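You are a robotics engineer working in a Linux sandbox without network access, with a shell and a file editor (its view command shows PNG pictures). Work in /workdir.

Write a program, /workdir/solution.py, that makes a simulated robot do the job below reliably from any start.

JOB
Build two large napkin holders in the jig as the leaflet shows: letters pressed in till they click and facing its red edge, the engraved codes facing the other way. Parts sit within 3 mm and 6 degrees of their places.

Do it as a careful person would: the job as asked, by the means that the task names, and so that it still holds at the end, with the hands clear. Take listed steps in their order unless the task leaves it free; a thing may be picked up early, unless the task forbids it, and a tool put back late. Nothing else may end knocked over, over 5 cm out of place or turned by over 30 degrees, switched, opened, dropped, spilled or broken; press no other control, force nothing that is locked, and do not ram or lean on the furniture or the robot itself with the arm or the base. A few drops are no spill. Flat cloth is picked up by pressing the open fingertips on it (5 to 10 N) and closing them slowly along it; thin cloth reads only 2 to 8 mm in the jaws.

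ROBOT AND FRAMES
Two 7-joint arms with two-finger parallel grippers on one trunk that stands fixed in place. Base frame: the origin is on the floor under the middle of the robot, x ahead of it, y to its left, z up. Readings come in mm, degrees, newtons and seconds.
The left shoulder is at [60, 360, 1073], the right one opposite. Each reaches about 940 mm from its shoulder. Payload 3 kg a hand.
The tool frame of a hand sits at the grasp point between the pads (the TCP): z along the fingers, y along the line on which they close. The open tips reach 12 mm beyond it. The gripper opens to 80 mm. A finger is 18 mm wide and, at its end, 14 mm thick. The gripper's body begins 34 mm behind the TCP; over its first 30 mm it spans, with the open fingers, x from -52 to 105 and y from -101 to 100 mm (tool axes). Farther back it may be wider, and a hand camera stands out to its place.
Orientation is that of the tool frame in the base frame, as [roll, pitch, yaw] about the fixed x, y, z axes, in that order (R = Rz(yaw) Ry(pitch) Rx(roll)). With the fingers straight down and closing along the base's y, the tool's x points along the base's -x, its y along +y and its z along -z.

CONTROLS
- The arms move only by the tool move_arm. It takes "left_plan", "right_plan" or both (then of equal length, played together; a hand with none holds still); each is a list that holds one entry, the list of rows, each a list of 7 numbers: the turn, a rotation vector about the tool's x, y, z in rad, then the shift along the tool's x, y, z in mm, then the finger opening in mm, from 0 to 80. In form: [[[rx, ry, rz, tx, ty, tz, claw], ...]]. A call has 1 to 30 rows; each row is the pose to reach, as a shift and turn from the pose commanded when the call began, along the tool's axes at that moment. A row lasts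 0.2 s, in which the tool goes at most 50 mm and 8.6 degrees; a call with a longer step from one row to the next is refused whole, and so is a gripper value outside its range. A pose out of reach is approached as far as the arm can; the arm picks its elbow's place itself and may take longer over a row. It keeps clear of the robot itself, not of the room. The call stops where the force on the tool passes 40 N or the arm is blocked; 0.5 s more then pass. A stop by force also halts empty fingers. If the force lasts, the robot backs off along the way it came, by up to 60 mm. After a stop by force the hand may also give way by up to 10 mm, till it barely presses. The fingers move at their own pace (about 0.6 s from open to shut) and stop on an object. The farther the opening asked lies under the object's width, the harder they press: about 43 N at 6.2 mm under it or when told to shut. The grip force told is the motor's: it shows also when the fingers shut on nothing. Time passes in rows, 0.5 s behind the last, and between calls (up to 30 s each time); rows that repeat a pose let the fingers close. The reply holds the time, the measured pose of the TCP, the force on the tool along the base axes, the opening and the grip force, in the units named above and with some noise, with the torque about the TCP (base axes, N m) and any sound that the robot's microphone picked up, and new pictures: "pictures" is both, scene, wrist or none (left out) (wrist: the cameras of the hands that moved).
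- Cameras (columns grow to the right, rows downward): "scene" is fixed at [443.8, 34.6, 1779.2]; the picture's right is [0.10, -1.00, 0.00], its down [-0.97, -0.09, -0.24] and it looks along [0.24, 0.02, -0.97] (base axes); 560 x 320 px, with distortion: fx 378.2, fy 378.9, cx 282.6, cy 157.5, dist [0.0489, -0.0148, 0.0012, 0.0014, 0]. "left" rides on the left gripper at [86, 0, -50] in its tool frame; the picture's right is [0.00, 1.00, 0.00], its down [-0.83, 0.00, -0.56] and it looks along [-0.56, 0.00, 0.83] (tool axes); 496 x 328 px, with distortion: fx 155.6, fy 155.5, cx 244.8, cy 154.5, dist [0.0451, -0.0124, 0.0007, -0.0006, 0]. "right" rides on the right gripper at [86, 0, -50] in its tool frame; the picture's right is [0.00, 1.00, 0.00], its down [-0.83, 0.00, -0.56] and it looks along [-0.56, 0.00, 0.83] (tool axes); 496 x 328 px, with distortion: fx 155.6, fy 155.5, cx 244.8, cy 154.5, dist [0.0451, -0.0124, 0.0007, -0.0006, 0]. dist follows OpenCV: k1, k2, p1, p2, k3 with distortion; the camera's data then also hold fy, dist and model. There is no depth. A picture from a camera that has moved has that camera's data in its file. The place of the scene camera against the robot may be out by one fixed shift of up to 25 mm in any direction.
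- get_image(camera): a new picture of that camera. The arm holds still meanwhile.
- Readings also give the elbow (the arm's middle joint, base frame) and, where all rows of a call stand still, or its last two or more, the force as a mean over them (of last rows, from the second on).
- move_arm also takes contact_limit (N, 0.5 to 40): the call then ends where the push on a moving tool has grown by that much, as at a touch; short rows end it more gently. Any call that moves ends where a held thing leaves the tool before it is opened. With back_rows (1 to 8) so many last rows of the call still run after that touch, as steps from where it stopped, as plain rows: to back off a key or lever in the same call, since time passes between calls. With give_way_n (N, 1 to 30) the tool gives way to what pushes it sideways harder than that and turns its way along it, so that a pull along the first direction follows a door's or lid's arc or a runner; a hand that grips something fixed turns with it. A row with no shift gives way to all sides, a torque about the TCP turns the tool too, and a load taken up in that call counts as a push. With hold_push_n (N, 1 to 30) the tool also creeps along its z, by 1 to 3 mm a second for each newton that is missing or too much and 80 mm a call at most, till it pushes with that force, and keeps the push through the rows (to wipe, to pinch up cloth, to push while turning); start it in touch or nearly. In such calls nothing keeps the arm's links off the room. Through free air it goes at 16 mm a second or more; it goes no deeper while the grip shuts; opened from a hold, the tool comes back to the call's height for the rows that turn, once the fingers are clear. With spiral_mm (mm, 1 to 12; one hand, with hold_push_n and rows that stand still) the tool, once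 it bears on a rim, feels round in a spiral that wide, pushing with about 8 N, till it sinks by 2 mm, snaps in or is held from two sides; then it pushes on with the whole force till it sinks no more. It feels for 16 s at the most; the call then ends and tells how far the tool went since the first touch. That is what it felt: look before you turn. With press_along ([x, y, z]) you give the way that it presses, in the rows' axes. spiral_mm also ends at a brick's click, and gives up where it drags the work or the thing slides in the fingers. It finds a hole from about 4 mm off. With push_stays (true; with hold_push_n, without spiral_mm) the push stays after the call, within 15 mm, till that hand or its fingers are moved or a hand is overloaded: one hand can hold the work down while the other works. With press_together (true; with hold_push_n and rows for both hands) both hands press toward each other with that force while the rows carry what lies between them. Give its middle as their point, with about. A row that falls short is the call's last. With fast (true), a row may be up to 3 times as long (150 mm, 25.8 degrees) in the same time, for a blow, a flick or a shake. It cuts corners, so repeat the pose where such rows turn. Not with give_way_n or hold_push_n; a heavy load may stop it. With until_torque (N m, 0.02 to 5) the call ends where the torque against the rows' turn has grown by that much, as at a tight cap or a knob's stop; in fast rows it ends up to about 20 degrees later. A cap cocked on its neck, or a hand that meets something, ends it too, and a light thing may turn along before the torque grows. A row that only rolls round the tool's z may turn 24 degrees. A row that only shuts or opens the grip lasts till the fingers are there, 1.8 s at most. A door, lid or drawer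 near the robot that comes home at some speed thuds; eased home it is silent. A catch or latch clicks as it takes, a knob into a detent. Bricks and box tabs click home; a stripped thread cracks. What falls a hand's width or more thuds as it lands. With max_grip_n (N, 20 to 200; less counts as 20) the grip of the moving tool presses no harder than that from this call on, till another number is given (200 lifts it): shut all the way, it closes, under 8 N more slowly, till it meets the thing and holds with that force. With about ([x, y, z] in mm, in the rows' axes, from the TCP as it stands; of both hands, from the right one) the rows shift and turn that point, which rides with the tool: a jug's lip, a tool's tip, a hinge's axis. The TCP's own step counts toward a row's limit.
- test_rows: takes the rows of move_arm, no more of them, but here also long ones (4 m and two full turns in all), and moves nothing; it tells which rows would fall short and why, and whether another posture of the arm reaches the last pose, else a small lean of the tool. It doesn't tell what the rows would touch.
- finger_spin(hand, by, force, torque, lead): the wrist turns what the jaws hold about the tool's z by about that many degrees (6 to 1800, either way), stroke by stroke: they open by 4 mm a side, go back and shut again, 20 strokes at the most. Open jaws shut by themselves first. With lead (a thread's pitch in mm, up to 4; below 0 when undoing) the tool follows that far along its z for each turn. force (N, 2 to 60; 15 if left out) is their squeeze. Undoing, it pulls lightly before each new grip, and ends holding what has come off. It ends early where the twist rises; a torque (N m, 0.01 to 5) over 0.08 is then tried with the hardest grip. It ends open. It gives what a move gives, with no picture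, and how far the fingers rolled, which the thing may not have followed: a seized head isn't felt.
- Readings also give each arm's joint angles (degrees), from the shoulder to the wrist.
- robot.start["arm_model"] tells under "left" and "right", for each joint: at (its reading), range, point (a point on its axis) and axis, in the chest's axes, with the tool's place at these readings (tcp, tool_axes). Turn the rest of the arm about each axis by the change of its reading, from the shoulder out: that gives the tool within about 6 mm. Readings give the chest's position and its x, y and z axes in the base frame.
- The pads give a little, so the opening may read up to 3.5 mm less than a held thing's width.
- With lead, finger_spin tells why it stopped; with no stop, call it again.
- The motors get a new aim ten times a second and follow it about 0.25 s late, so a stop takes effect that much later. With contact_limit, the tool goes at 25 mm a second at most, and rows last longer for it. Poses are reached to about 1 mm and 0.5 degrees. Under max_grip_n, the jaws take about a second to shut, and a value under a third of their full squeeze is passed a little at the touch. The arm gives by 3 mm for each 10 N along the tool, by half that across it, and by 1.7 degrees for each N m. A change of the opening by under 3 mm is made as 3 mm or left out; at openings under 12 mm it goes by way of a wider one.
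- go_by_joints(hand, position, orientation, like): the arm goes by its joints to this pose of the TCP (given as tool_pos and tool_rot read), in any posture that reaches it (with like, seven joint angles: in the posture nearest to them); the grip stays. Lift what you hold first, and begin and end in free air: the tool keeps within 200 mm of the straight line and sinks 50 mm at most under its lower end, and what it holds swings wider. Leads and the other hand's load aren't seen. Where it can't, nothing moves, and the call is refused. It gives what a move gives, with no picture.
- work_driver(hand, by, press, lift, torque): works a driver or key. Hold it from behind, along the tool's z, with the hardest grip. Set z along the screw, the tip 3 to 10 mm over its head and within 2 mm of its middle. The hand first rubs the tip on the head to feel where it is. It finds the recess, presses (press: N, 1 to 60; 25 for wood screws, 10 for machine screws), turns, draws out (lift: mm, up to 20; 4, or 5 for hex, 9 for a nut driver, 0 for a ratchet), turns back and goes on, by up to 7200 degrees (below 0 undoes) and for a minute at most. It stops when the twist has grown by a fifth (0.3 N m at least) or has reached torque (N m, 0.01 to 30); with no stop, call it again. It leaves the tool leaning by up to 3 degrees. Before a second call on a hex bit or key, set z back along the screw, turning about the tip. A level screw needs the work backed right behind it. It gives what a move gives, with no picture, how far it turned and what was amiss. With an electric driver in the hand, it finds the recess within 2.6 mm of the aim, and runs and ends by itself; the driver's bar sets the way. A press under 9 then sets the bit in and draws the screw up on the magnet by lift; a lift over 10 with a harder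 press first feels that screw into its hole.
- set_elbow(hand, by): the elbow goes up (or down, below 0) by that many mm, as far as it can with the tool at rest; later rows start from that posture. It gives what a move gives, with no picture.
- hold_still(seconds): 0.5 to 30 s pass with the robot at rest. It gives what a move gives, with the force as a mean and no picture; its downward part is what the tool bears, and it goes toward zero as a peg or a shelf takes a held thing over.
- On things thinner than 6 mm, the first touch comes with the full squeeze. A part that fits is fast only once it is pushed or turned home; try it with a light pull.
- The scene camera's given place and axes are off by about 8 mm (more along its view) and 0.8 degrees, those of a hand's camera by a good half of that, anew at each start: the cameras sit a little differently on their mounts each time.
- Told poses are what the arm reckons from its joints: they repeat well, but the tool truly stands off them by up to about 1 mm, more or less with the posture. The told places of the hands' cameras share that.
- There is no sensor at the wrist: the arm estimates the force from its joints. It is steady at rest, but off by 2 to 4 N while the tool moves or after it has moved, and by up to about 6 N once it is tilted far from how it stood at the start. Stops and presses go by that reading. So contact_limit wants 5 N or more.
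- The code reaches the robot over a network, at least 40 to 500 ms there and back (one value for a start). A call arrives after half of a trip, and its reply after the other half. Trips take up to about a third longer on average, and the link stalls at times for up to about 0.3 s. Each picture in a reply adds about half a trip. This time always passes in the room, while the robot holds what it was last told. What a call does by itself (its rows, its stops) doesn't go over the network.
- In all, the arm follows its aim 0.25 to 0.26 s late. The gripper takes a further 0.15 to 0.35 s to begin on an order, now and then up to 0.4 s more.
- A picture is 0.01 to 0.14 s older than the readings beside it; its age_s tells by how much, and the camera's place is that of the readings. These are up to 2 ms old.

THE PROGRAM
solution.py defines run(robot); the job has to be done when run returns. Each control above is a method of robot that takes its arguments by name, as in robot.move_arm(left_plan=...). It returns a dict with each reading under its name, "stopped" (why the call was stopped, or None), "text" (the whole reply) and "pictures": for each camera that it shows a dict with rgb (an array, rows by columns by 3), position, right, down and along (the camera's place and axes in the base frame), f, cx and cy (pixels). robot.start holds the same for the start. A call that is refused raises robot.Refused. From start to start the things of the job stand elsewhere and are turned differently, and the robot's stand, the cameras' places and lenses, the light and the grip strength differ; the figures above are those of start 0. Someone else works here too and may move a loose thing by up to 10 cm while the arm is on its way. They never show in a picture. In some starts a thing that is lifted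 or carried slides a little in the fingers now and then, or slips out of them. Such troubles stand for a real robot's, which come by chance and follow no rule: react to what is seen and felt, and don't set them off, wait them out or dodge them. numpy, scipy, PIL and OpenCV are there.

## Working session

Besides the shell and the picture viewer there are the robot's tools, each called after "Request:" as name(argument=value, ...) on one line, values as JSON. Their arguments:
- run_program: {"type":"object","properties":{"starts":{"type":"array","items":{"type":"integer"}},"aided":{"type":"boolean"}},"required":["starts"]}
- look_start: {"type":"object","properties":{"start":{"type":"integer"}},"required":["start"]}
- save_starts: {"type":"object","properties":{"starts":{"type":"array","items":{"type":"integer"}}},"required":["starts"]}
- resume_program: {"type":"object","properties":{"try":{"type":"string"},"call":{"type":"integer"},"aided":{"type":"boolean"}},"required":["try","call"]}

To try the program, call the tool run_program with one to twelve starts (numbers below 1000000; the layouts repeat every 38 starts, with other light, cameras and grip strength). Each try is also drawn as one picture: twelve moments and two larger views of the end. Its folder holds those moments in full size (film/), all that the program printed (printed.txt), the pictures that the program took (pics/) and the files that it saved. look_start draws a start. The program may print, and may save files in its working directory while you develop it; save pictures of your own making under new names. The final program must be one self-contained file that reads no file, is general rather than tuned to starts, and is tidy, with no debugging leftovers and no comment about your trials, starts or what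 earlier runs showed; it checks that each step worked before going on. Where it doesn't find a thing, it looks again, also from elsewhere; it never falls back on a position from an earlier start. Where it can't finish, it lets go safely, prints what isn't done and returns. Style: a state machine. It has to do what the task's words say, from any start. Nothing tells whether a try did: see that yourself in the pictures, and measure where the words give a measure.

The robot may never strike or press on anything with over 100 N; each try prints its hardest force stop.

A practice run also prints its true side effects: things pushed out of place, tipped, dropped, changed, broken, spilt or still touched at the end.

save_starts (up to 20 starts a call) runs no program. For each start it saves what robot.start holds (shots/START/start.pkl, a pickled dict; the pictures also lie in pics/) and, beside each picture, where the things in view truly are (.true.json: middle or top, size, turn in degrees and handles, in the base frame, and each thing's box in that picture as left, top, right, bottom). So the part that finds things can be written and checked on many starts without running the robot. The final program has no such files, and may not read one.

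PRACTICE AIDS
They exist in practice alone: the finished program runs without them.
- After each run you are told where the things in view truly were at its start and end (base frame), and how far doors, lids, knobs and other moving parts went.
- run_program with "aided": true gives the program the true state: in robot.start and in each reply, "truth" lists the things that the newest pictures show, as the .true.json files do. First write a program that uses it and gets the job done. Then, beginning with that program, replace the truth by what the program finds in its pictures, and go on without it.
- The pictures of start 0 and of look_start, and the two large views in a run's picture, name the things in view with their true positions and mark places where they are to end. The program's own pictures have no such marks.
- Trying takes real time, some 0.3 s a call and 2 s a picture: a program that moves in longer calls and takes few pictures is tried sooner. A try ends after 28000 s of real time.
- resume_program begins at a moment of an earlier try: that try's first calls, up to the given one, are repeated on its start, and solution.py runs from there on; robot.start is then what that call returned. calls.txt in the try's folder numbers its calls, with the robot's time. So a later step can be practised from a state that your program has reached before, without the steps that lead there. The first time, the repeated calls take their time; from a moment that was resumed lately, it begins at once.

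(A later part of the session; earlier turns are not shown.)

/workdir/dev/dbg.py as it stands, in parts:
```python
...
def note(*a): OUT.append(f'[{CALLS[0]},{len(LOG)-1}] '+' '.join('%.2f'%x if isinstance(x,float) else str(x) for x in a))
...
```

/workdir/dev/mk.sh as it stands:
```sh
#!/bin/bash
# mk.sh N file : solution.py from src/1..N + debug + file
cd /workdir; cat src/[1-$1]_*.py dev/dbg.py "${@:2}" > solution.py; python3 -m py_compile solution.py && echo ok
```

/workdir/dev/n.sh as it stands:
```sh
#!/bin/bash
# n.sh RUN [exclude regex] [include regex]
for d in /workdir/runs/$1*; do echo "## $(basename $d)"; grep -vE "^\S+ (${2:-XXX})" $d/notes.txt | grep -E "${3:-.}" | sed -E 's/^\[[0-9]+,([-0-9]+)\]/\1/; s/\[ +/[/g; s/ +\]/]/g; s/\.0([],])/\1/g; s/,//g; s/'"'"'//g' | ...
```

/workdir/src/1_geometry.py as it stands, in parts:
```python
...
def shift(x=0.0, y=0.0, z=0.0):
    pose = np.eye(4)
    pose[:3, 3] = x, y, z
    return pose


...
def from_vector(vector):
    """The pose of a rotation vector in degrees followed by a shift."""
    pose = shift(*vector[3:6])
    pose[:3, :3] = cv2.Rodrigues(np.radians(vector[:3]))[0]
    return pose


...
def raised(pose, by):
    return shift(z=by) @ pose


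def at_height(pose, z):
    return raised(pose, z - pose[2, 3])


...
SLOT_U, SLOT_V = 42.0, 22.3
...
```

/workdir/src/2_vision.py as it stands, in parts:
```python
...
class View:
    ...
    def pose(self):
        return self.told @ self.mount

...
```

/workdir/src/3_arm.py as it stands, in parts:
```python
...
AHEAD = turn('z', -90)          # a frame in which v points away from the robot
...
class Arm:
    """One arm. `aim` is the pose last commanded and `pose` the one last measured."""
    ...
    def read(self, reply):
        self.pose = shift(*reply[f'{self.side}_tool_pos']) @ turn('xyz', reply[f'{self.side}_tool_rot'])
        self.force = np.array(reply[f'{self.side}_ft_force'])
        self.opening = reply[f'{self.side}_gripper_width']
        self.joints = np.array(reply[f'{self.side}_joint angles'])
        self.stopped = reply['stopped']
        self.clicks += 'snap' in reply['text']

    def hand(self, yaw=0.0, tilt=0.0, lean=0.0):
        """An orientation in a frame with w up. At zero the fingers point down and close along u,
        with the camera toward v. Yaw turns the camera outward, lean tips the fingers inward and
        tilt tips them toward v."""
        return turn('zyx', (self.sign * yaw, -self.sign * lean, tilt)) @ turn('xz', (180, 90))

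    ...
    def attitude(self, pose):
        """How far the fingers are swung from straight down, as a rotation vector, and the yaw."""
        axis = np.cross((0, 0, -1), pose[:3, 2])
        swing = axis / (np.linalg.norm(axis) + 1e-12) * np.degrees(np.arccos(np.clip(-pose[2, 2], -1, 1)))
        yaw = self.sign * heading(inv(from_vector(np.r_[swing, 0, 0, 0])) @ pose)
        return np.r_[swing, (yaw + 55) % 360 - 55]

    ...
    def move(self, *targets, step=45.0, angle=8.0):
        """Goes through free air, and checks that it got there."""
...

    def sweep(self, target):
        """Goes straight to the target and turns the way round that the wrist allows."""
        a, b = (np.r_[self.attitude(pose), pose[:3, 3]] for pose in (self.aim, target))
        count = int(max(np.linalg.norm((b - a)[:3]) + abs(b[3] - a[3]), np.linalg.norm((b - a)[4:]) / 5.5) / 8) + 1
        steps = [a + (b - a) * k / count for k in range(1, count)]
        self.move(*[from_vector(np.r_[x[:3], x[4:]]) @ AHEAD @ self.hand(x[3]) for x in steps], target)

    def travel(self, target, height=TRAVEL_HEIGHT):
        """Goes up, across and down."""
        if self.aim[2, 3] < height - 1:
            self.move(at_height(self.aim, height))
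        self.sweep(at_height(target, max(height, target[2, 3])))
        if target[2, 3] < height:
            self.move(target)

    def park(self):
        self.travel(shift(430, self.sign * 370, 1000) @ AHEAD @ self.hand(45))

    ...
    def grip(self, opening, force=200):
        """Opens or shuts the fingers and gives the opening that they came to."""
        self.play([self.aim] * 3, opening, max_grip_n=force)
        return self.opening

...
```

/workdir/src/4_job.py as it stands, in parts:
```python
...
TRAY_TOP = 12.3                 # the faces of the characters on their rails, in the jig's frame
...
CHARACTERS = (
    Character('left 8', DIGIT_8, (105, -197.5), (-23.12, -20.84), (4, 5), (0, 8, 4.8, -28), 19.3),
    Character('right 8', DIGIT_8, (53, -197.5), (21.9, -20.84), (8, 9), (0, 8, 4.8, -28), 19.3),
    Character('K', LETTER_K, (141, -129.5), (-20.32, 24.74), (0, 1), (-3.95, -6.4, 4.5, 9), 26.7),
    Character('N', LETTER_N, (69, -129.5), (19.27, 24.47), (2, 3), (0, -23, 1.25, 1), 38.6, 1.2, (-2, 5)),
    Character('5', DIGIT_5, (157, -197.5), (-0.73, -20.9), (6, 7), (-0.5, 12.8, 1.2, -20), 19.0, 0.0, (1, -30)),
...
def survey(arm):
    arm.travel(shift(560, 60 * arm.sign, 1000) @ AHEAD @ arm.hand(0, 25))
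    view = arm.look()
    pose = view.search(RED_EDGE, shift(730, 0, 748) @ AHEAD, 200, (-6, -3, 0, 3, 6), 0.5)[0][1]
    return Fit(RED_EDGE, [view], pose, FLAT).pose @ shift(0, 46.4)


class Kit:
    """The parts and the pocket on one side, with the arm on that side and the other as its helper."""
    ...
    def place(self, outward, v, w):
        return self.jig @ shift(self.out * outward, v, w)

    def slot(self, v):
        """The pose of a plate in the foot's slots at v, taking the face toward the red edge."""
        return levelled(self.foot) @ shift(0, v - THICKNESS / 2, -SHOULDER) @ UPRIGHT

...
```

```bash
cd /workdir; cat src/2_vision.py; cat dev/x2.py; cat dev/lib.py; ls runs | tail -30
```

```text
# ---------------------------------------------------------------- vision

BARS = [cv2.line(np.zeros((17, 17), np.uint8), (8 - a, 8 - b), (8 + a, 8 + b), 1) for a, b in (
    (8, 0), (8, 3), (6, 6), (3, 8), (0, 8), (-3, 8), (-6, 6), (-8, 3))]


class View:
    """A picture with its camera. `mount` corrects the camera's told place, in its own axes."""

    def __init__(self, picture, mount=np.eye(4), tool=None, opening=80.0):
        axes = np.array([picture['right'], picture['down'], picture['along']], float).T
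        self.told = shift(*picture['position'])
        self.told[:3, :3] = Rotation.from_matrix(axes).as_matrix()
        self.mount, self.tool = mount, tool
        self.focal = np.array([picture['f'], picture.get('fy', picture['f'])])
        self.centre = np.array([picture['cx'], picture['cy']])
        self.dist = picture.get('dist', np.zeros(5))
        self.rgb = np.asarray(picture['rgb'], np.float32) / 255
        red, green, blue = np.moveaxis(self.rgb, 2, 0)
        self.light = (red + green) / 2
        self.wood = np.minimum(red, green) - 0.8 * blue
        self.red = red - np.maximum(green, blue)
        self.free = np.zeros(red.shape, np.uint8)
        self.free[2:-2, 2:-2] = 1
        if tool is not None:
            self._mask_hand(opening)

    def _mask_hand(self, opening):
        def block(*sections):
            points = [(a * x, side * (opening / 2 + y), z) for x, ys, z in sections for y in ys for a in (-1, 1)]
            cv2.fillPoly(self.free, [cv2.convexHull(np.round(self.project(apply(self.tool, points))).astype(np.int32))], 0)

        for side in (-1, 1):
            block((9.5, (0, 14.5), 12), (9.5, (0, 14.5), -9))
            block((9.5, (7, 14.5), -9), (12, (12, 31), -36))
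        self.free[int(self.project(apply(self.tool, (34, 0, -34)))[1]):] = 0

    @property
    def pose(self):
        return self.told @ self.mount

    def project(self, points, pose=None):
        """Pixels of points in the base frame; those out of sight land far outside the picture."""
        pose = self.pose if pose is None else pose
        q = (points - pose[:3, 3]) @ pose[:3, :3]
        depth = np.maximum(q[..., 2], 1.0)
        x, y = q[..., 0] / depth, q[..., 1] / depth
        k1, k2, p1, p2 = self.dist[:4]
        r = np.minimum(x * x + y * y, 4.0)
        radial = 1 + k1 * r + k2 * r * r
        pixels = np.stack([x * radial + 2 * p1 * x * y + p2 * (r + 2 * x * x),
                           y * radial + p1 * (r + 2 * y * y) + 2 * p2 * x * y], -1) * self.focal + self.centre
        return np.where(((q[..., 2] > 1) & (r < 4))[..., None], pixels, -1e3)

    def sees(self, pixels):
        return map_coordinates(self.free, [pixels[..., 1], pixels[..., 0]], order=0) > 0

    def flatten(self, channel, plane, half, scale):
        """A channel as it lies on a plane, v upward, and where it is seen."""
        n = np.round(np.array(half) * scale).astype(int)
        u, v = np.meshgrid(np.arange(-n[0], n[0] + 1) / scale, np.arange(n[1], -n[1] - 1, -1) / scale)
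        pixels = self.project(apply(plane, np.dstack([u, v, 0 * u]))).astype(np.float32)
        return cv2.remap(channel, pixels, None, cv2.INTER_LINEAR), cv2.remap(self.free, pixels, None, cv2.INTER_NEAREST) > 0

    def search(self, shape, plane, reach, angles=(0,), scale=1.0):
        """Matches of a shape on a plane, within reach of its origin: (score, pose), best first."""
        image, seen = self.flatten(getattr(self, shape.channel), plane, [reach + np.hypot(*shape.half) + shape.margin + 2] * 2, scale)
        seen = seen.astype(np.float32)
        image = image * seen
        middle = np.array(image.shape) // 2
        n = int(reach * scale)
        window = np.s_[middle[0] - n:middle[0] + n + 1, middle[1] - n:middle[1] + n + 1]
        scores = []
        for angle in angles:
            face, mask = shape.template(scale, angle)
            face = cv2.GaussianBlur(face, (0, 0), 0.7) * mask
            count, t, tt, i, ii, it = (cv2.filter2D(a, -1, b)[window].astype(float) for a, b in (
                (seen, mask), (seen, face), (seen, face * face), (image, mask), (image * image, mask), (image, face)))
            count = np.maximum(count, 1)
            spread = np.maximum(tt - t * t / count, 0.02 * count) * (np.maximum(ii - i * i / count, 0) + 0.01 ** 2 * count)
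            scores.append((it - t * i / count) / np.sqrt(spread) * np.minimum(1, count / mask.sum() / 0.8))
        best, which = np.max(scores, 0), np.argmax(scores, 0)
        matches = []
        for _ in range(4):
            row, column = np.unravel_index(best.argmax(), best.shape)
            matches.append((best[row, column], plane @ shift((column - n) / scale, (n - row) / scale) @ turn('z', angles[which[row, column]])))
            cv2.circle(best, (int(column), int(row)), int(shape.half.min() * scale), -1.0, -1)
        return matches

    def edges(self, shape, pose, reach, chosen):
        """Where the outline's points are seen: (points, pixels, normals, weights) and how many were sought."""
        points = shape.points[chosen]
        pixels = self.project(apply(pose, points))
        along = self.project(apply(pose, points + 0.5 * shape.tangents[chosen])) - pixels
        along /= np.linalg.norm(along, axis=1, keepdims=True) + 1e-9
        normals = np.c_[along[:, 1], -along[:, 0]]
        offsets = np.arange(-reach - 1.5, reach + 1.51, 0.25)
        rays = pixels[:, None] + offsets[None, :, None] * normals[:, None]
        visible = self.sees(pixels) & self.sees(pixels - 2 * normals) & self.sees(pixels + normals)
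        if shape.bright_walls:
            visible &= np.cross(shape.tangents[chosen], apply(inv(pose), self.pose[:3, 3]) - points)[:, 2] < 5
        image = getattr(self, shape.channel)
        profile = np.mean([map_coordinates(image, np.moveaxis((rays + d * along[:, None])[..., ::-1], 2, 0), order=1, mode='nearest')
                           for d in (-0.7, 0, 0.7)], 0)
        fall = -4 * gaussian_filter1d(profile, 2.2, axis=1, order=1, mode='nearest')
        peak = 6 + (fall * np.exp(-0.5 * (offsets / (1.2 * reach)) ** 2))[:, 6:-6].argmax(1)
        rows = np.arange(len(points))
        for _ in range(2):
            peak += np.sign(fall[rows, peak + 1] - fall[rows, peak - 1]).astype(int) * (
                np.maximum(fall[rows, peak + 1], fall[rows, peak - 1]) > fall[rows, peak])
        a, b, c = (fall[rows, peak + k] for k in (-1, 0, 1))
        offset = offsets[peak] + 0.125 * (c - a) / np.maximum(2 * b - a - c, 1e-6)
        strong = np.percentile(b[visible], 75) if visible.any() else 1.0
        found = visible & (b >= np.maximum(a, c)) & (b > max(0.012, 0.25 * strong))
        seen = pixels + offset[:, None] * normals
        return (points[found], seen[found], normals[found], np.minimum(b[found] / strong, 1)), visible.sum()

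    def spots(self, points, pose, reach):
        """Where dark holes are seen, in the form of `edges`, as two marks each."""
        found, seen = [], []
        for point, pixel in zip(points, self.project(apply(pose, points))):
            radius = 1.6 * self.focal[0] / np.linalg.norm(apply(pose, point) - self.pose[:3, 3])
            n = int(reach + radius + 5)
            if not self.sees(pixel + np.array(box(0, 0, 2 * radius + 5, 2 * radius + 5))).all():
                continue
            corner = np.round(pixel) - n
            patch = cv2.getRectSubPix(self.light, (2 * n + 1, 2 * n + 1), tuple(np.round(pixel)))
            dark = 1 - patch / np.maximum(cv2.morphologyEx(cv2.GaussianBlur(patch, (0, 0), 0.7), cv2.MORPH_CLOSE, np.ones((int(radius + 3) * 2 + 1,) * 2)), 0.02)
            grid = np.dstack(np.meshgrid(np.arange(2 * n + 1), np.arange(2 * n + 1)))
            smooth = cv2.GaussianBlur(dark, (0, 0), 0.5 * radius)
            at = grid.reshape(-1, 2)[(smooth * (np.linalg.norm(grid - n, axis=2) <= reach + 1)).argmax()]
            depth = dark[at[1], at[0]]
            if depth < 0.2:
                continue
            for _ in range(3):
                weight = np.clip(dark - 0.4 * depth, 0, None) * (np.linalg.norm(grid - at, axis=2) < radius + 2)
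                at = (weight[..., None] * grid).sum((0, 1)) / weight.sum()
            found += [point] * 2
            seen += [corner + at] * 2
        return (np.reshape(found, (-1, 3)), np.reshape(seen, (-1, 2)), np.tile(np.eye(2), (len(found) // 2, 1)), np.full(len(found), 6.0))

    def match_holes(self, holes, guess, reach, spread):
        """The pose near the guess at which a pattern of holes falls on dark dots."""
        scale, half = 2.0, np.abs(holes[:, :2]).max(0) + reach + 8
        image, seen = self.flatten(self.light, guess, half, scale)
        around = cv2.morphologyEx(cv2.GaussianBlur(image, (0, 0), 1.0), cv2.MORPH_CLOSE, np.ones((17, 17)))
        dark = cv2.GaussianBlur(1 - image / np.maximum(around, 0.02), (0, 0), 1.6)
        dark -= np.max([cv2.morphologyEx(dark, cv2.MORPH_OPEN, bar) for bar in BARS], 0)
        dark *= cv2.erode(seen.astype(np.uint8), np.ones((9, 9)))
        rows, columns = np.nonzero((dark == cv2.dilate(dark, np.ones((9, 9)))) & (dark > 0.08))
        if len(rows) < 3:
            return guess
        dots = np.c_[columns - image.shape[1] // 2, image.shape[0] // 2 - rows, 0 * rows] / scale
        worth = np.minimum(dark[rows, columns] / 0.25, 1)

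        def merit(pose):
            return (worth * np.exp(-(cdist(apply(pose, holes), dots) / 3) ** 2)).max(1).sum()

        turned = [turn('z', angle) for angle in np.arange(-12, 13, 3)]
        tries = [shift(*(dot - hole)) @ pose for pose in turned for hole in apply(pose, holes) for dot in dots
                 if np.linalg.norm(dot - hole) <= reach]
        if not tries:
            return guess
        distances = cdist(apply(max(tries, key=merit), holes), dots)
        paired = distances.min(1) < 5
        pixels = self.project(apply(guess, dots[distances.argmin(1)[paired]]))
        x = np.zeros(6)
        for tolerance in (50.0, 2.0):
            x = solve(lambda x: (pixels - self.project(apply(guess @ from_vector(x), holes[paired]))).ravel(), np.ones(pixels.size), x, spread, tolerance)
        return guess @ from_vector(x)

    def misses(self, marks, pose, camera=None):
        points, pixels, normals, _ = marks
        return ((pixels - self.project(apply(pose, points), camera)) * normals).sum(1)


def solve(misses, weights, start, spread, scale):
    """Robust least squares. `spread` is how far each unknown may be expected to lie from zero."""
    x, spread = np.array(start, float), np.asarray(spread, float)
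    for _ in range(4):
        r = misses(x)
        slopes = np.array([(misses(x + step) - r) * 100 for step in np.eye(len(x)) / 100]).T
        w = weights / (1 + (r / scale) ** 2) ** 2 / 0.3 ** 2
        x -= np.linalg.solve(slopes.T @ (w[:, None] * slopes) + np.diag(spread ** -2), slopes.T @ (w * r) + x / spread ** 2)
    return x


FLAT = (0.02, 0.02, 10, 10, 10, 0.02)           # spreads: turns about and shifts along u, v, w
LYING = (0.15, 0.15, 10, 10, 10, 0.5)
FREE = (3, 3, 10, 10, 10, 4)


class Fit:
    """The pose of a shape from its edges and holes in views, and the share of them that agree."""

    def __init__(self, shape, views, guess, spread=LYING, reach=4.0, where=None, holes=None):
        chosen = np.ones(len(shape.points), bool) if where is None else where(shape.points, shape.tangents)
        holes = shape.holes if holes is None else holes
        x = np.zeros(7)
        for r in [r for r in (10.0, 6.0, 4.0, 2.5) if r <= reach] + [1.5, 1.5]:
            pose = guess @ from_vector(x)
            edges, sought = zip(*(view.edges(shape, pose, r, chosen) for view in views))
            spots = [view.spots(holes if r <= 4 else holes[:0], pose, r) for view in views]
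            self.marks = [tuple(np.concatenate(pair) for pair in zip(e, s)) for e, s in zip(edges, spots)]
            is_edge = np.concatenate([np.r_[np.ones(len(e[0])), np.zeros(len(s[0]))] for e, s in zip(edges, spots)])

            def misses(x):
                pose = guess @ from_vector(x)
                return np.concatenate([view.misses(m, pose) for view, m in zip(views, self.marks)]) - x[6] * is_edge

            x = solve(misses, np.concatenate([m[3] for m in self.marks]), x, (*spread, 0.15), 0.5 * r)
        self.pose, self.bloom = guess @ from_vector(x), x[6]
        good = np.abs(misses(x)) < 0.7
        self.share = (good * is_edge).sum() / max(sum(sought), 0.3 * chosen.sum() * len(views), 1)
        self.holes = int((good * (1 - is_edge)).sum()) // 2
        self.scatter = np.median(np.abs(misses(x))) if len(good) else np.inf


def fit_drilled(view, guess, reach=15.0, spread=FREE):
    return Fit(DRILLED, [view], view.match_holes(DRILLED.holes, guess, reach, spread), spread, 2.5)


def calibrate(sightings):
    """The mount that makes views agree, and the scatter in pixels that is left.

    `sightings` holds (shape, view, fit) of things that lie flat and still. Each view may also be
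    a little off by itself, as the arm's told poses are.
    """
    poses = {shape: levelled(fit.pose) for shape, _, fit in sightings}
    views = list(dict.fromkeys(view for _, view, _ in sightings))

    def misses(x):
        mount, *errors = [from_vector(vector) for vector in x[1:].reshape(-1, 6)]
        things = {shape: pose @ error for (shape, pose), error in zip(poses.items(), errors)}
        cameras = {view: view.told @ error @ mount for view, error in zip(views, errors[len(poses):])}
        return np.concatenate([view.misses(fit.marks[0], things[shape], cameras[view]) for shape, view, fit in sightings]) - x[0]

    spread = (0.5,) + (0.4, 0.4, 0.4, 4, 4, 4) + (0.1, 0.1, 10, 10, 10, 10) * len(poses) + (0.07, 0.07, 0.07, 0.35, 0.35, 0.35) * len(views)
    x = np.zeros(len(spread))
    for scale in (20.0, 0.7):
        x = solve(misses, 0.2 * np.concatenate([fit.marks[0][3] for *_, fit in sightings]), x, spread, scale)
    return from_vector(x[1:7]), np.median(np.abs(misses(x)))
from dataclasses import replace
def inhand(a):
    T=[t for t in a.look().truth if np.linalg.norm(np.array(t['centre'])-a.pose[:3,3])<50 and t['centre'][2]>770]
    t=min(T,key=lambda t:np.linalg.norm(np.array(t['centre'])-a.pose[:3,3]))
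    return np.r_[apply(inv(a.pose),t['centre'])[[0,2]],t['yaw']+90,t['tilt'],a.opening]
_grip=Arm.grip
MODE=[None]; SLOW=[1]
def grip(self,opening,force=200):
    if force==20: return _grip(self,*MODE[0])
    return _grip(self,opening,force)
Arm.grip=grip
_line=line
def line(start,end,step=45.0,angle=8.0): return _line(start,end,min(step,45/SLOW[0]),min(angle,8/SLOW[0]))
E8=(0,9.5,5.3,-28)
VARS={(0,'left 8'):(E8,(0,20),3),(0,'right 8'):(E8,(18.7,200),1),(1,'left 8'):((0,3.8,5.3,-32),(0,20),1),(1,'right 8'):(E8,(18.7,200),3),
 (0,'5'):((-.5,12.8,1.2,-20),(0,20),3),(1,'5'):((-.5,12.8,1.9,-20),(0,20),3),(0,'N'):((0,-23,1.25,1),(0,20),3),(1,'N'):((0,-23,2.0,1),(0,20),1),
 (0,'K'):(CHARACTERS[2].pinch,(0,20),1),(1,'K'):(CHARACTERS[2].pinch,(0,20),3)}
def main(robot):
    arms=L,R=Arm(robot,'left'),Arm(robot,'right')
    for a in arms: a.park(); a.grip(80)
    jig=survey(L)
    for i,k in enumerate((Kit(L,R,jig),Kit(R,L,jig))):
        k.calibrate(); k.measure_pocket(); a=k.arm; k.foot=raised(k.pocket,9)
        for c in CHARACTERS:
            pinch,MODE[0],slow=VARS[i,c.name]; n=0; log=[]
            for cyc in range(3):
                try:
                    m=len(OUT); SLOW[0]=1; held=k.pick(replace(c,pinch=pinch)); del OUT[m:]; up=a.aim; log.append('F%.0f'%robot.gf[a.side]); x0=inhand(a); SLOW[0]=slow
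                    P=raised(k.slot(-SLOT_V),15)@shift(*c.seat,70)@inv(held)
                    way=[up,at_height(up,815)]+([shift(*at_height(P,835)[:3,3])@AHEAD@a.hand(0,88)] if pinch[3]<0 else [])+[P]
                    for j in range(2):
                        for p in way[1:]: a.sweep(p)
                        n+=1
                        for p in way[-2::-1]: a.sweep(p)
                        n+=1
                    x1=inhand(a); log+=[x0[4],(x1-x0).round(1)]
                    down=up@shift(x0[0]-x1[0],0,x0[1]-x1[1])
                    a.settle(raised(down,-25),0.5); a.move(raised(down,-29.5),step=2); a.grip(c.width+11); a.move(up)
                except (Failed,ValueError) as e:
                    log+=['LOST',str(e)[-100:-50] if 'stopped' in str(e) else str(e)[-30:],a.opening,desc(a.pose).round()[2:5]]; a.aim=a.pose; SLOW[0]=1; a.move(raised(a.aim,30)); a.sweep(shift(*at_height(a.aim,900)[:3,3])@AHEAD@a.hand(0)); break
            note('H',c.name,pinch[1:],MODE[0][0],'slow',slow,'n',n,*log); SLOW[0]=1
        a.park()
import glob,pickle,json,sys
from PIL import Image, ImageDraw
exec(''.join(open(f).read() for f in sorted(glob.glob('/workdir/src/[1-9]_*.py'))))
np.set_printoptions(precision=2,suppress=True,linewidth=170)
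def overlay(view,items,s=3,box_=None,gain=1.3):
    im=Image.fromarray(np.clip(view.rgb*255*gain*(0.75+.25*view.free[...,None]),0,255).astype(np.uint8)); im=im.resize((im.width*s,im.height*s),Image.BICUBIC); d=ImageDraw.Draw(im); allp=[]
    for shape,pose in items:
        for p in view.project(apply(pose,np.vstack([shape.points,shape.holes]))):
            x,y=(p+.5)*s; d.ellipse([x-1,y-1,x+.5,y+.5],fill=(0,255,255))
            if p[0]>-500: allp.append((x,y))
    if box_ is True and allp:
        a=np.array(allp); lo=np.maximum(a.min(0)-20*s,0); hi=np.minimum(a.max(0)+20*s,im.size); im=im.crop((*lo.astype(int),*hi.astype(int)))
    return np.array(im)
def show(rows,f='/workdir/v/a.png'):
    R=[]
    for r in rows:
        H=max(i.shape[0] for i in r); R.append(np.hstack([np.pad(i,((0,H-i.shape[0]),(0,2),(0,0))) for i in r]))
    W=max(i.shape[1] for i in R); Image.fromarray(np.vstack([np.pad(i,((0,2),(0,W-i.shape[1]),(0,0))) for i in R])).save(f)
def desc(p): return np.r_[p[:3,3],Rotation.from_matrix(p[:3,:3]).as_euler('xyz',degrees=True)]
def loadlog(run):
    d=glob.glob(f'/workdir/runs/{run}*')[0]; return pickle.load(open(d+'/log.pkl','rb'))
def mkview(l,mount=None): return View(l['cam'],l['mount'] if mount is None else mount,l['pose'],l['w'])
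def flat(view,plane,half,s,gain=1.4,step=10,pts=None):
    im,_=view.flatten(view.rgb,plane,half,s); im=Image.fromarray(np.clip(im*255*gain,0,255).astype(np.uint8)); d=ImageDraw.Draw(im); cx,cy=im.width//2,im.height//2
    if step:
        for u in range(-int(half[0])//step*step,int(half[0])+1,step):
            for v in range(-int(half[1])//step*step,int(half[1])+1,step):
                r=1.5 if u==0 or v==0 else .6; d.ellipse([cx+u*s-r,cy-v*s-r,cx+u*s+r,cy-v*s+r],fill=(0,255,255))
            if u%(2*step)==0: d.text((cx+u*s,2),str(u),fill=(255,255,0))
        for v in range(-int(half[1])//step*step,int(half[1])+1,step):
            if v%(2*step)==0: d.text((2,cy-v*s),str(v),fill=(255,255,0))
    if pts is not None:
        for p in pts: d.ellipse([cx+p[0]*s-.8,cy-p[1]*s-.8,cx+p[0]*s+.8,cy-p[1]*s+.8],fill=(255,0,255))
    return np.array(im)
041_start17
041_start20
041_start27
041_start36
041_start5
041_start7
042_start17
042_start5
043_start17
043_start27
043_start36
044_start17
045_start17
045_start20
045_start27
045_start36
046_start20
047_start20
048_start20
049_start20
049_start27
049_start7
050_start20
050_start27
051_start20
051_start27
052_start17
052_start20
052_start27
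052_start7
```

View /workdir/start0/pics/000_scene.png

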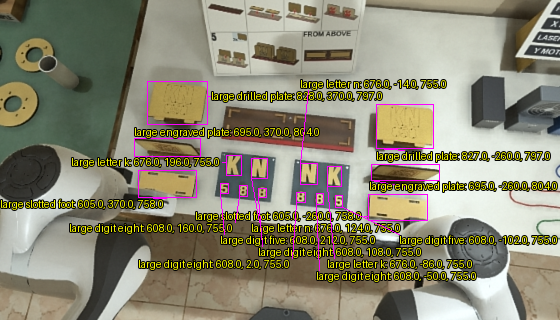

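```bash
cd /workdir; W=260 dev/n.sh 052 XXX ' H |FAILED'; W=220 dev/n.sh 048 XXX .; ls runs/048_start20 runs/048_start20/film; cat dev/clear.py
```

```text
## 052_start17
16 MOVE FAILED target [665.16 159.45 815. 180. 28. -0.13] at [698.5 168.1 829.2 179.2 -24.8 0.4] q [32. 54.1 -22.3 72.7 -162.4 -32.6 9.4]
16 MOVE FAILED target [698.5 168.1 859.2 179.2 -24.8 0.4] at [696.7 168.7 847.9 178.8 -25.4 0.5] q [32.4 51.4 -22.7 74.7 -162.3 -32.7 8.9]
16 FAILED the left arm did not get to its pose (out of reach)
## 052_start20
16 MOVE FAILED target [701.92 72.37 835. -180. -88. -0.] at [698.3 70.6 834.4 179.3 -83.8 0.2] q [86.3 98.2 -60.5 107.1 49.2 -32.3 -128.8]
16 MOVE FAILED target [698.3 70.6 864.4 179.3 -83.8 0.2] at [697.9 73.3 844.9 -179.9 -84.2 -0.4] q [86.5 96.9 -60.8 108.5 48. -32.8 -128.6]
16 FAILED the left arm did not get to its pose (stopped in row 2 (left hand): the arm was blocked (forearm on something outside); the commanded pose is now the measured one)
## 052_start27
25 H left 8 (9.5 5.3 -28) 0 slow 3 n 12 F18 17.90 [0.7 0.7 0. -1. 0.] F18 17.90 [0.1 1.1 0. 0. 0.] F18 17.90 [0.1 0.2 0. -1. 0.]
37 H right 8 (9.5 5.3 -28) 18.70 slow 1 n 12 F1 19.10 [1. 0.5 0. 1. 0.] F0 19.10 [1.2 0.2 0. 1. 0.] F0 19.10 [1.3 0.9 0. 0. 0.]
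49 H K (-6.4 4.5 9) 0 slow 1 n 12 F18 25.70 [0.9 0.4 1. -1. 0.] F17 25.70 [-0.6 0.2 0. 1. 0.] F17 25.70 [-0.4 0.5 0. 1. 0.]
56 MOVE FAILED target [648.34 80.81 831.11 -0. -89. 179.95] at [629.4 76.4 822.5 -179. -42.2 -1.7] q [56.6 40.8 -35.6 108.8 -115.1 0.6 -30.9]
56 H N (-23 1.25 1) 0 slow 3 n 4 F18 37.40 [-8. 11.8 0. 34. 0.] F17 LOST ped in row 17 (left hand): the held thing left the 31.20 [822. -179. -42.]
66 H 5 (12.8 1.2 -20) 0 slow 3 n 8 F18 17.60 [0.3 0.7 -1. -1. 0.] F17 17.60 [0.5 0.4 0. 0. 0.] LOST left hand does not hold the 5 0.00 [777. -180. 20.]
91 H left 8 (3.8 5.3 -32) 0 slow 1 n 12 F17 18.30 [0.1 0.3 1. 3. -0.4] F18 18.30 [0.1 0.7 0. 2. -0.4] F17 17.90 [0.4 0.5 0. 2. 0.]
98 MOVE FAILED target [565.69 -47.48 815. 180. 28. 0.42] at [598.1 -75.3 824.9 -179.2 -19.9 -0.1] q [48.2 48.6 -25.4 85.1 -163.9 -32.6 21.2]
98 MOVE FAILED target [598.1 -75.3 854.9 -179.2 -19.9 -0.1] at [596.6 -76.5 844. -178.6 -20.6 0.1] q [48.7 45.8 -26. 87. -164.1 -32.6 20.5]
98 FAILED the right arm did not get to its pose (out of reach)
## 052_start7
25 H left 8 (9.5 5.3 -28) 0 slow 3 n 12 F17 17.90 [-0.1 0.6 0. 0. 0.] F18 17.90 [-0.3 0.6 0. 2. -0.1] F17 17.80 [0. 0.7 0. 0. 0.]
37 H right 8 (9.5 5.3 -28) 18.70 slow 1 n 12 F0 19.10 [0.5 0.2 -1. 1. 0.] F0 19.10 [0.4 0.6 -1. 0. 0.] F1 19.20 [0.4 0.8 0. 0. -0.1]
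40 MOVE FAILED target [627.04 250.13 815. 180. -9. -0.07] at [627.9 248.8 816.6 179.8 -14.8 -0.1] q [23.2 44.5 -16.9 90.8 -163.4 -32.3 -0.6]
40 MOVE FAILED target [627.9 248.8 846.6 179.8 -14.8 -0.1] at [625.7 249.1 835.2 179.7 -15.5 -0.1] q [24. 42. -17.7 92.4 -163.5 -32.7 -0.8]
40 FAILED the left arm did not get to its pose (out of reach)
## 048_start20
-1 == ready0
-1 == l0
1 left 8 [0.52 0.11 0.38 0.15 -0.04 0.05] 0.93 0.76
1 touch 0.16 [-3.2 -1.2 7.]
1 settle [-0.4 0.5 -0.1] [-0. -0. 0.2] [0.2 -0.8 -0.5] [0.4 0.6 -0.7] [0.4 0.2 -0.2] [-0. 0.1 -0.3]
1 grip [0.2 0.09 -0.03 0.16 0.14 0.28] 18.00
1 q [36.1 45.8 -10.4 101.4 -134.7 30.3 -19.6]
2 plate [-0.16 -0.01 -0.05 0.61 1.64 -0.81] 9 0.76
3 plate [-0.04 0. -0.08 0.42 1.22 -0.41] 9 0.66
5 plate [0.01 0.05 -0.11 0.41 1.18 -0.5] 10 0.61
6 before [(eight [774 72 784] -89 90)]
6 push 5 8 w 7.00 
7 plate [-0.68 -0.15 -0.18 0.58 1.28 -1.02] 6 0.59
7 entry 0.00 0.00 [-0.61 -0.26 -0.04 0.26 0.74 10.09] [0.08 -0.05 0.04 0.16 0.48 10.44] 17.80 [-7.9 1.8 3.3]
9 plate [-0.1 -0.11 -0.14 0.53 1.49 -0.42] 10 0.62
10 before [(eight [774 73 784] -89 90)]
10 push 2 4 6 w 6.00 
11 plate [-0.41 -0.22 -0.12 0.21 1.26 -1.12] 6 0.59
11 entry -1.20 0.00 [-0.5 -0.19 0.04 -0.71 0.3 7.73] [-0.19 -0.08 0.02 -0.38 0.49 8.36] 17.80 [-5.5 -0.9 2.]
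11 push 8 10 11 14 14 16 18 19 22 25 w -4.00 
12 plate [-1.79 -0.26 -0.08 0.52 1.63 -2.09] 6 0.55
12 home [-1. -0.1 -0.01 -0.24 0.32 4.87] [0.69 0.06 -0.06 -0.22 0.02 6.] 18.00 [-25.3 4. 7.5]
13 end [(eight [780 73 785] -90 90)]
13 == r0
15 right 8 [0.42 -0.07 0.07 0.14 -0.01 0.09] 0.92 0.84
15 touch 0.28 [-4.4 0.7 7.6]
15 grip [-0. -0.09 0.1 -0.1 -0. -0.2] 18.00
15 ! move_arm stopped in row 4 (left hand): the held thing left the tool; the commanded pose is now the measured one
15 MOVE FAILED target [701.19 26.9 835. -180. -88. -0.] at [634.4 11.4 819.2 -179.9 1. -0.2] q [12.5 43.3 21.2 96.6 -20.1 44.8 -137.2]
15 FAILED the left arm did not get to its pose (stopped in row 4 (left hand): the held thing left the tool; the commanded pose is now the measured one)
runs/048_start20:
calls.txt
check.pkl
film
film.png
log.pkl
notes.txt
pics
printed.txt
solution.py

runs/048_start20/film:
00_397s.png
01_419s.png
02_419s.png
03_445s.png
04_472s.png
05_472s.png
06_496s.png
07_496s.png
08_523s.png
09_551s.png
10_551s.png
11_558s.png
exec(open('/workdir/dev/lib.py').read())
from scipy.spatial import cKDTree, ConvexHull
def surf(corners,step=4.0):
    corners=np.array(corners,float); h=ConvexHull(corners); out=[]
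    for s in h.simplices:
        a,b,c=corners[s]; n=int(max(np.linalg.norm(b-a),np.linalg.norm(c-a),np.linalg.norm(c-b))/step)+1
        i,j=np.mgrid[:n+1,:n+1]; m=i+j<=n; out.append(a+np.outer(i[m]/n,b-a)+np.outer(j[m]/n,c-a))
    p=np.vstack(out); _,k=np.unique(np.round(p/step*1.2),axis=0,return_index=True); return np.vstack([p[k],corners])
def bx(x,y,z): return [(a,b,c) for a in x for b in y for c in z]
def fingers(o):
    P=[]
    for s in (-1,1):
        P.append(surf(bx((-9,9),(s*o/2,s*(o/2+14)),(-9,12)),2))
        P.append(surf(bx((-9.5,9.5),(s*(o/2+7),s*(o/2+14)),(-9,))+bx((-12,12),(s*(o/2+12),s*(o/2+31)),(-36,)),3))
    return np.vstack(P)
BODY=surf(bx((-20,20),(-101,101),(-34,))+bx((-31,31),(-101,101),(-100,-107)))
BLOCK=surf(bx((-52,-29),(-17,17),(-44,-81)))
CAM=np.vstack([surf([(x,y,z) for x,z in ((94,-49),(111,-70),(94,-83),(77,-62)) for y in (-12,12)]),surf(bx((25,90),(-6,6),(-62,-78)))])
LINK=surf([(43*np.cos(a),43*np.sin(a),z) for a in np.arange(16)*np.pi/8 for z in (-107,-260)],6)
PARTS=dict(body=BODY,block=BLOCK,cam=CAM,link=LINK)
def hand(o): return np.vstack([fingers(o),BODY,BLOCK,CAM,LINK])
def boxdist(p,lo,hi):
    d=np.maximum(np.array(lo)-p,p-np.array(hi)); return np.where((d<0).all(1),d.max(1),np.linalg.norm(np.maximum(d,0),axis=1)).min()
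class FakeRobot:
    start=pickle.load(open('/workdir/shots/36/start.pkl','rb'))
L,R=Arm(FakeRobot,'left'),Arm(FakeRobot,'right')
LAYOUTS=[(505,-45),(505,-95),(505,105),(505,5),(555,-45),(555,-95),(555,105),(555,5),(555,55),(605,-45),(605,-95),(605,105),(605,5),(605,55),(655,-45),(655,5),(655,55)]
SEATS=dict(K=(-20.32,24.74),N=(19.27,24.47),f=(-0.73,-20.9),l=(-23.12,-20.84),r=(21.9,-20.84))
def tipgrip(arm,u,v,d,t): return by_corner(shift(u,v,-d)@arm.hand(0,t),1 if t<0 else -1) if t else shift(u,v,-d)@arm.hand(0,0)@shift(0,0,-12)
```

```bash
cd /workdir; ls runs | tr '\n' ' '; grep -il -E 'hung|hang|released' runs/*/printed.txt runs/*/notes.txt 2>/dev/null
```

```text
003_start4 004_start33 005_start36 006_start36 007_start36 008_start36 009_start36 010_start36 011_start36 012_start36 013_start36 014_start36 015_start17 015_start36 016_start17 016_start36 016_start5 017_start36 018_start17 018_start36 019_start36 020_start36 021_start36 022_start36 023_start36 024_start36 025_start36 026_start36 027_start36 028_start36 029_start36 030_start36 031_start36 032_start36 033_start36 034_start17 034_start36 035_start17 035_start36 036_start36 037_start11 037_start17 037_start36 037_start5 038_start36 039_start0 039_start11 039_start36 039_start5 040_start1 040_start11 040_start17 040_start2 040_start36 040_start5 041_start11 041_start12 041_start17 041_start20 041_start27 041_start36 041_start5 041_start7 042_start17 042_start5 043_start17 043_start27 043_start36 044_start17 045_start17 045_start20 045_start27 045_start36 046_start20 047_start20 048_start20 049_start20 049_start27 049_start7 050_start20 050_start27 051_start20 051_start27 052_start17 052_start20 052_start27 052_start7 runs/009_start36/printed.txt
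runs/017_start36/printed.txt
runs/018_start17/printed.txt
runs/018_start36/printed.txt
runs/021_start36/printed.txt
```

```bash
cd /workdir; for r in 017_start36 018_start17 018_start36 021_start36; do echo "## $r"; grep -iE 'hung|hang|released' runs/$r/printed.txt | cut -c1-220 | head -12; done; sed -n '/^def main/,$p' runs/021_start36/solution.py | head -60
```

```text
## 017_start36
down l aim [704.5   56.24 766.38] err [-0.3  -0.34  0.02] rot [-0.01  0.1  -0.09] F [-0.4 -0.1  3.4] w 57.0 q [27, 50, -4, 92, 40, 32, -99] stopped in row 6 (left hand): the force on the tool changed by as much as was as
down r aim [ 704.26 -145.24  766.6 ] err [-0.46 -0.56 -0.1 ] rot [-0.05  0.24 -0.13] F [-0.5  2.4  0.7] w 57.2 q [1, 48, 17, 101, 14, 26, -92] stopped in row 7 (right hand): the force on the tool changed by as much as wa
## 018_start17
down l aim [852.61 155.56 771.32] err [ 0.19  0.04 -0.02] rot [0.1  0.19 0.09] F [ 0.6  3.8 -0.8] w 56.9 q [17, 73, -12, 49, 37, 52, -98] stopped in row 7 (left hand): the force on the tool changed by as much as was aske
down r aim [849.76 -45.76 775.72] err [-0.16 -0.64  0.08] rot [-0.09  0.2  -0.1 ] F [ 1.1 -0.6  2.4] w 57.2 q [23, 74, -5, 50, 30, 36, -91] stopped in row 6 (right hand): the force on the tool changed by as much as was a
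## 018_start36
down l aim [704.41  55.44 766.56] err [-0.41 -0.04  0.04] rot [ 0.13  0.08 -0.02] F [0.2 0.6 1.3] w 57.0 q [27, 50, -4, 92, 39, 32, -98] stopped in row 8 (left hand): the force on the tool changed by as much as was asked
down r aim [ 704.35 -145.06  767.86] err [-0.45 -0.54 -0.06] rot [-0.22  0.33  0.01] F [-1.4  1.3 -0.3] w 57.2 q [0, 48, 17, 100, 14, 27, -91] stopped in row 5 (right hand): the force on the tool changed by as much as wa
## 021_start36
touch r aim [681.28 -14.77 877.54] err [-0.98  1.17 -0.04] rot [-0.18 -0.22  0.26] F [-3.   0.6  2.3] w 0.0 q [-22, 54, 54, 111, 12, 4, -76] stopped in row 8 (right hand): the force on the tool changed by as much as was 
def main(robot):
    k=setup(robot)[0]; a=k.arm
    hold(k)
    c='l'; g=tipgrip(a,0,10,4.7,-28)
    place=k.place(*TRAY[c],12.3)
    a.grip(34)
    a.travel(place@shift(0,0,70)@g,900)
    v1=a.look(); f1=Fit(SHAPES[c],[v1],v1.search(SHAPES[c],place,12,(-6,0,6),2.0)[0][1],FLAT)
    print('char',desc(inv(place)@f1.pose),f1.share)
    a.move(f1.pose@shift(0,0,30)@g)
    v2=a.look(); f2=Fit(SHAPES[c],[v2],f1.pose,FLAT); f=Fit(SHAPES[c],[v1,v2],f1.pose,LYING[:5]+(2,))
    print('char',desc(inv(place)@f2.pose),f2.share,desc(inv(place)@f.pose),f.share)
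    char=levelled(f.pose)
    a.move(char@shift(0,0,8)@g); a.settle(char@g); say(a,'at')
    a.grip(0); say(a,'shut'); held=inv(a.pose)@char
    a.move(raised(a.aim,30)); a.look()
    def at(w,du=0,dv=0): return k.plate@shift(*SEATS[c])@shift(du,dv,w)@inv(held)
    a.travel(at(70),900); say(a,'front')
    v1=a.look(); f=fit_drilled(v1,k.plate); print('plate',desc(inv(k.plate)@f.pose),f.holes,f.share); k.plate=f.pose
    a.move(at(30)); v2=a.look(); f=fit_drilled(v2,k.plate); print('plate',desc(inv(k.plate)@f.pose),f.holes,f.share)
    f=Fit(DRILLED,[v1,v2],k.plate,FREE,2.5); print('plate',desc(inv(k.plate)@f.pose),f.holes,f.share); k.plate=f.pose
    a.settle(at(14)); a.look(); k.helper.look(); F0=a.force
    for w in np.arange(13,-8,-1.0):
        a.play([at(w)]*3)
        print('  ',w,desc(inv(k.plate@shift(*SEATS[c]))@a.pose@held),a.force-F0,extra(a.text))
        if 'snap' in a.text: break
    a.look(); k.helper.look()
    a.move(a.pose); a.grip(30); a.move(at(40)); a.look()
```

```bash
cd /workdir; python3 - <<'E'
import re
p='src/3_arm.py'; s=open(p).read()
old=s[s.index('    def sweep(self, target):'):s.index('    def travel(')]
new='''    def sweep(self, target, bow=0.0, angle=8.0):
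        """Goes straight to the target and turns the way round that the wrist allows. The fingers
        swing outward by `bow` on the way, which keeps them from lining up with the forearm."""
        a, b = (np.r_[self.attitude(pose), pose[:3, 3]] for pose in (self.aim, target))
        length = max(np.linalg.norm((b - a)[:3]) + abs(b[3] - a[3]) + bow, np.linalg.norm((b - a)[4:]) / 5.5)
        steps = [a + (b - a) * t + np.eye(7)[0] * self.sign * bow * np.sin(np.pi * t)
                 for t in np.linspace(0, 1, int(length / angle) + 2)[1:-1]]
        self.move(*[from_vector(np.r_[x[:3], x[4:]]) @ AHEAD @ self.hand(x[3]) for x in steps], target)

'''
open(p,'w').write(s.replace(old,new))
E
cat > dev/x5.py <<'E'
def main(robot):
    arms=L,R=Arm(robot,'left'),Arm(robot,'right')
    for a in arms: a.park(); a.grip(80)
    jig=survey(L)
    for i,k in enumerate((Kit(L,R,jig),Kit(R,L,jig))):
        a=k.arm; k.foot=raised(k.pocket,9); a.grip(20)
        for j,c in enumerate(CHARACTERS):
            pinch=a.pinch(*c.pinch); up=at_height(k.place(*c.tray,TRAY_TOP)@pinch,815)
            P=k.slot(-SLOT_V)@shift(*c.seat,70)@pinch
            try:
                a.travel(up,0 if j else 900); q0=a.joints; t0=robot.t
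                a.sweep(at_height(P,max(P[2,3],830)),25,4); a.move(P); q1=a.joints; t1=robot.t
                e=robot.last[a.side+'_elbow'][2]
                a.move(P@shift(0,0,55)); q2=a.joints; a.move(P,at_height(P,max(P[2,3],830)))
                a.sweep(up,25)
                note('P',a.side[0],c.name[0],q0.round().astype(int),q1.round().astype(int),q2[4:6].round().astype(int),int(e),int(t1-t0))
            except Failed as e:
                note('P',a.side[0],c.name[0],'FAIL',e); a.aim=a.pose; a.move(raised(a.aim,30)); break
        a.park()
E
dev/mk.sh 5 dev/x5.py
```

```text
ok
```

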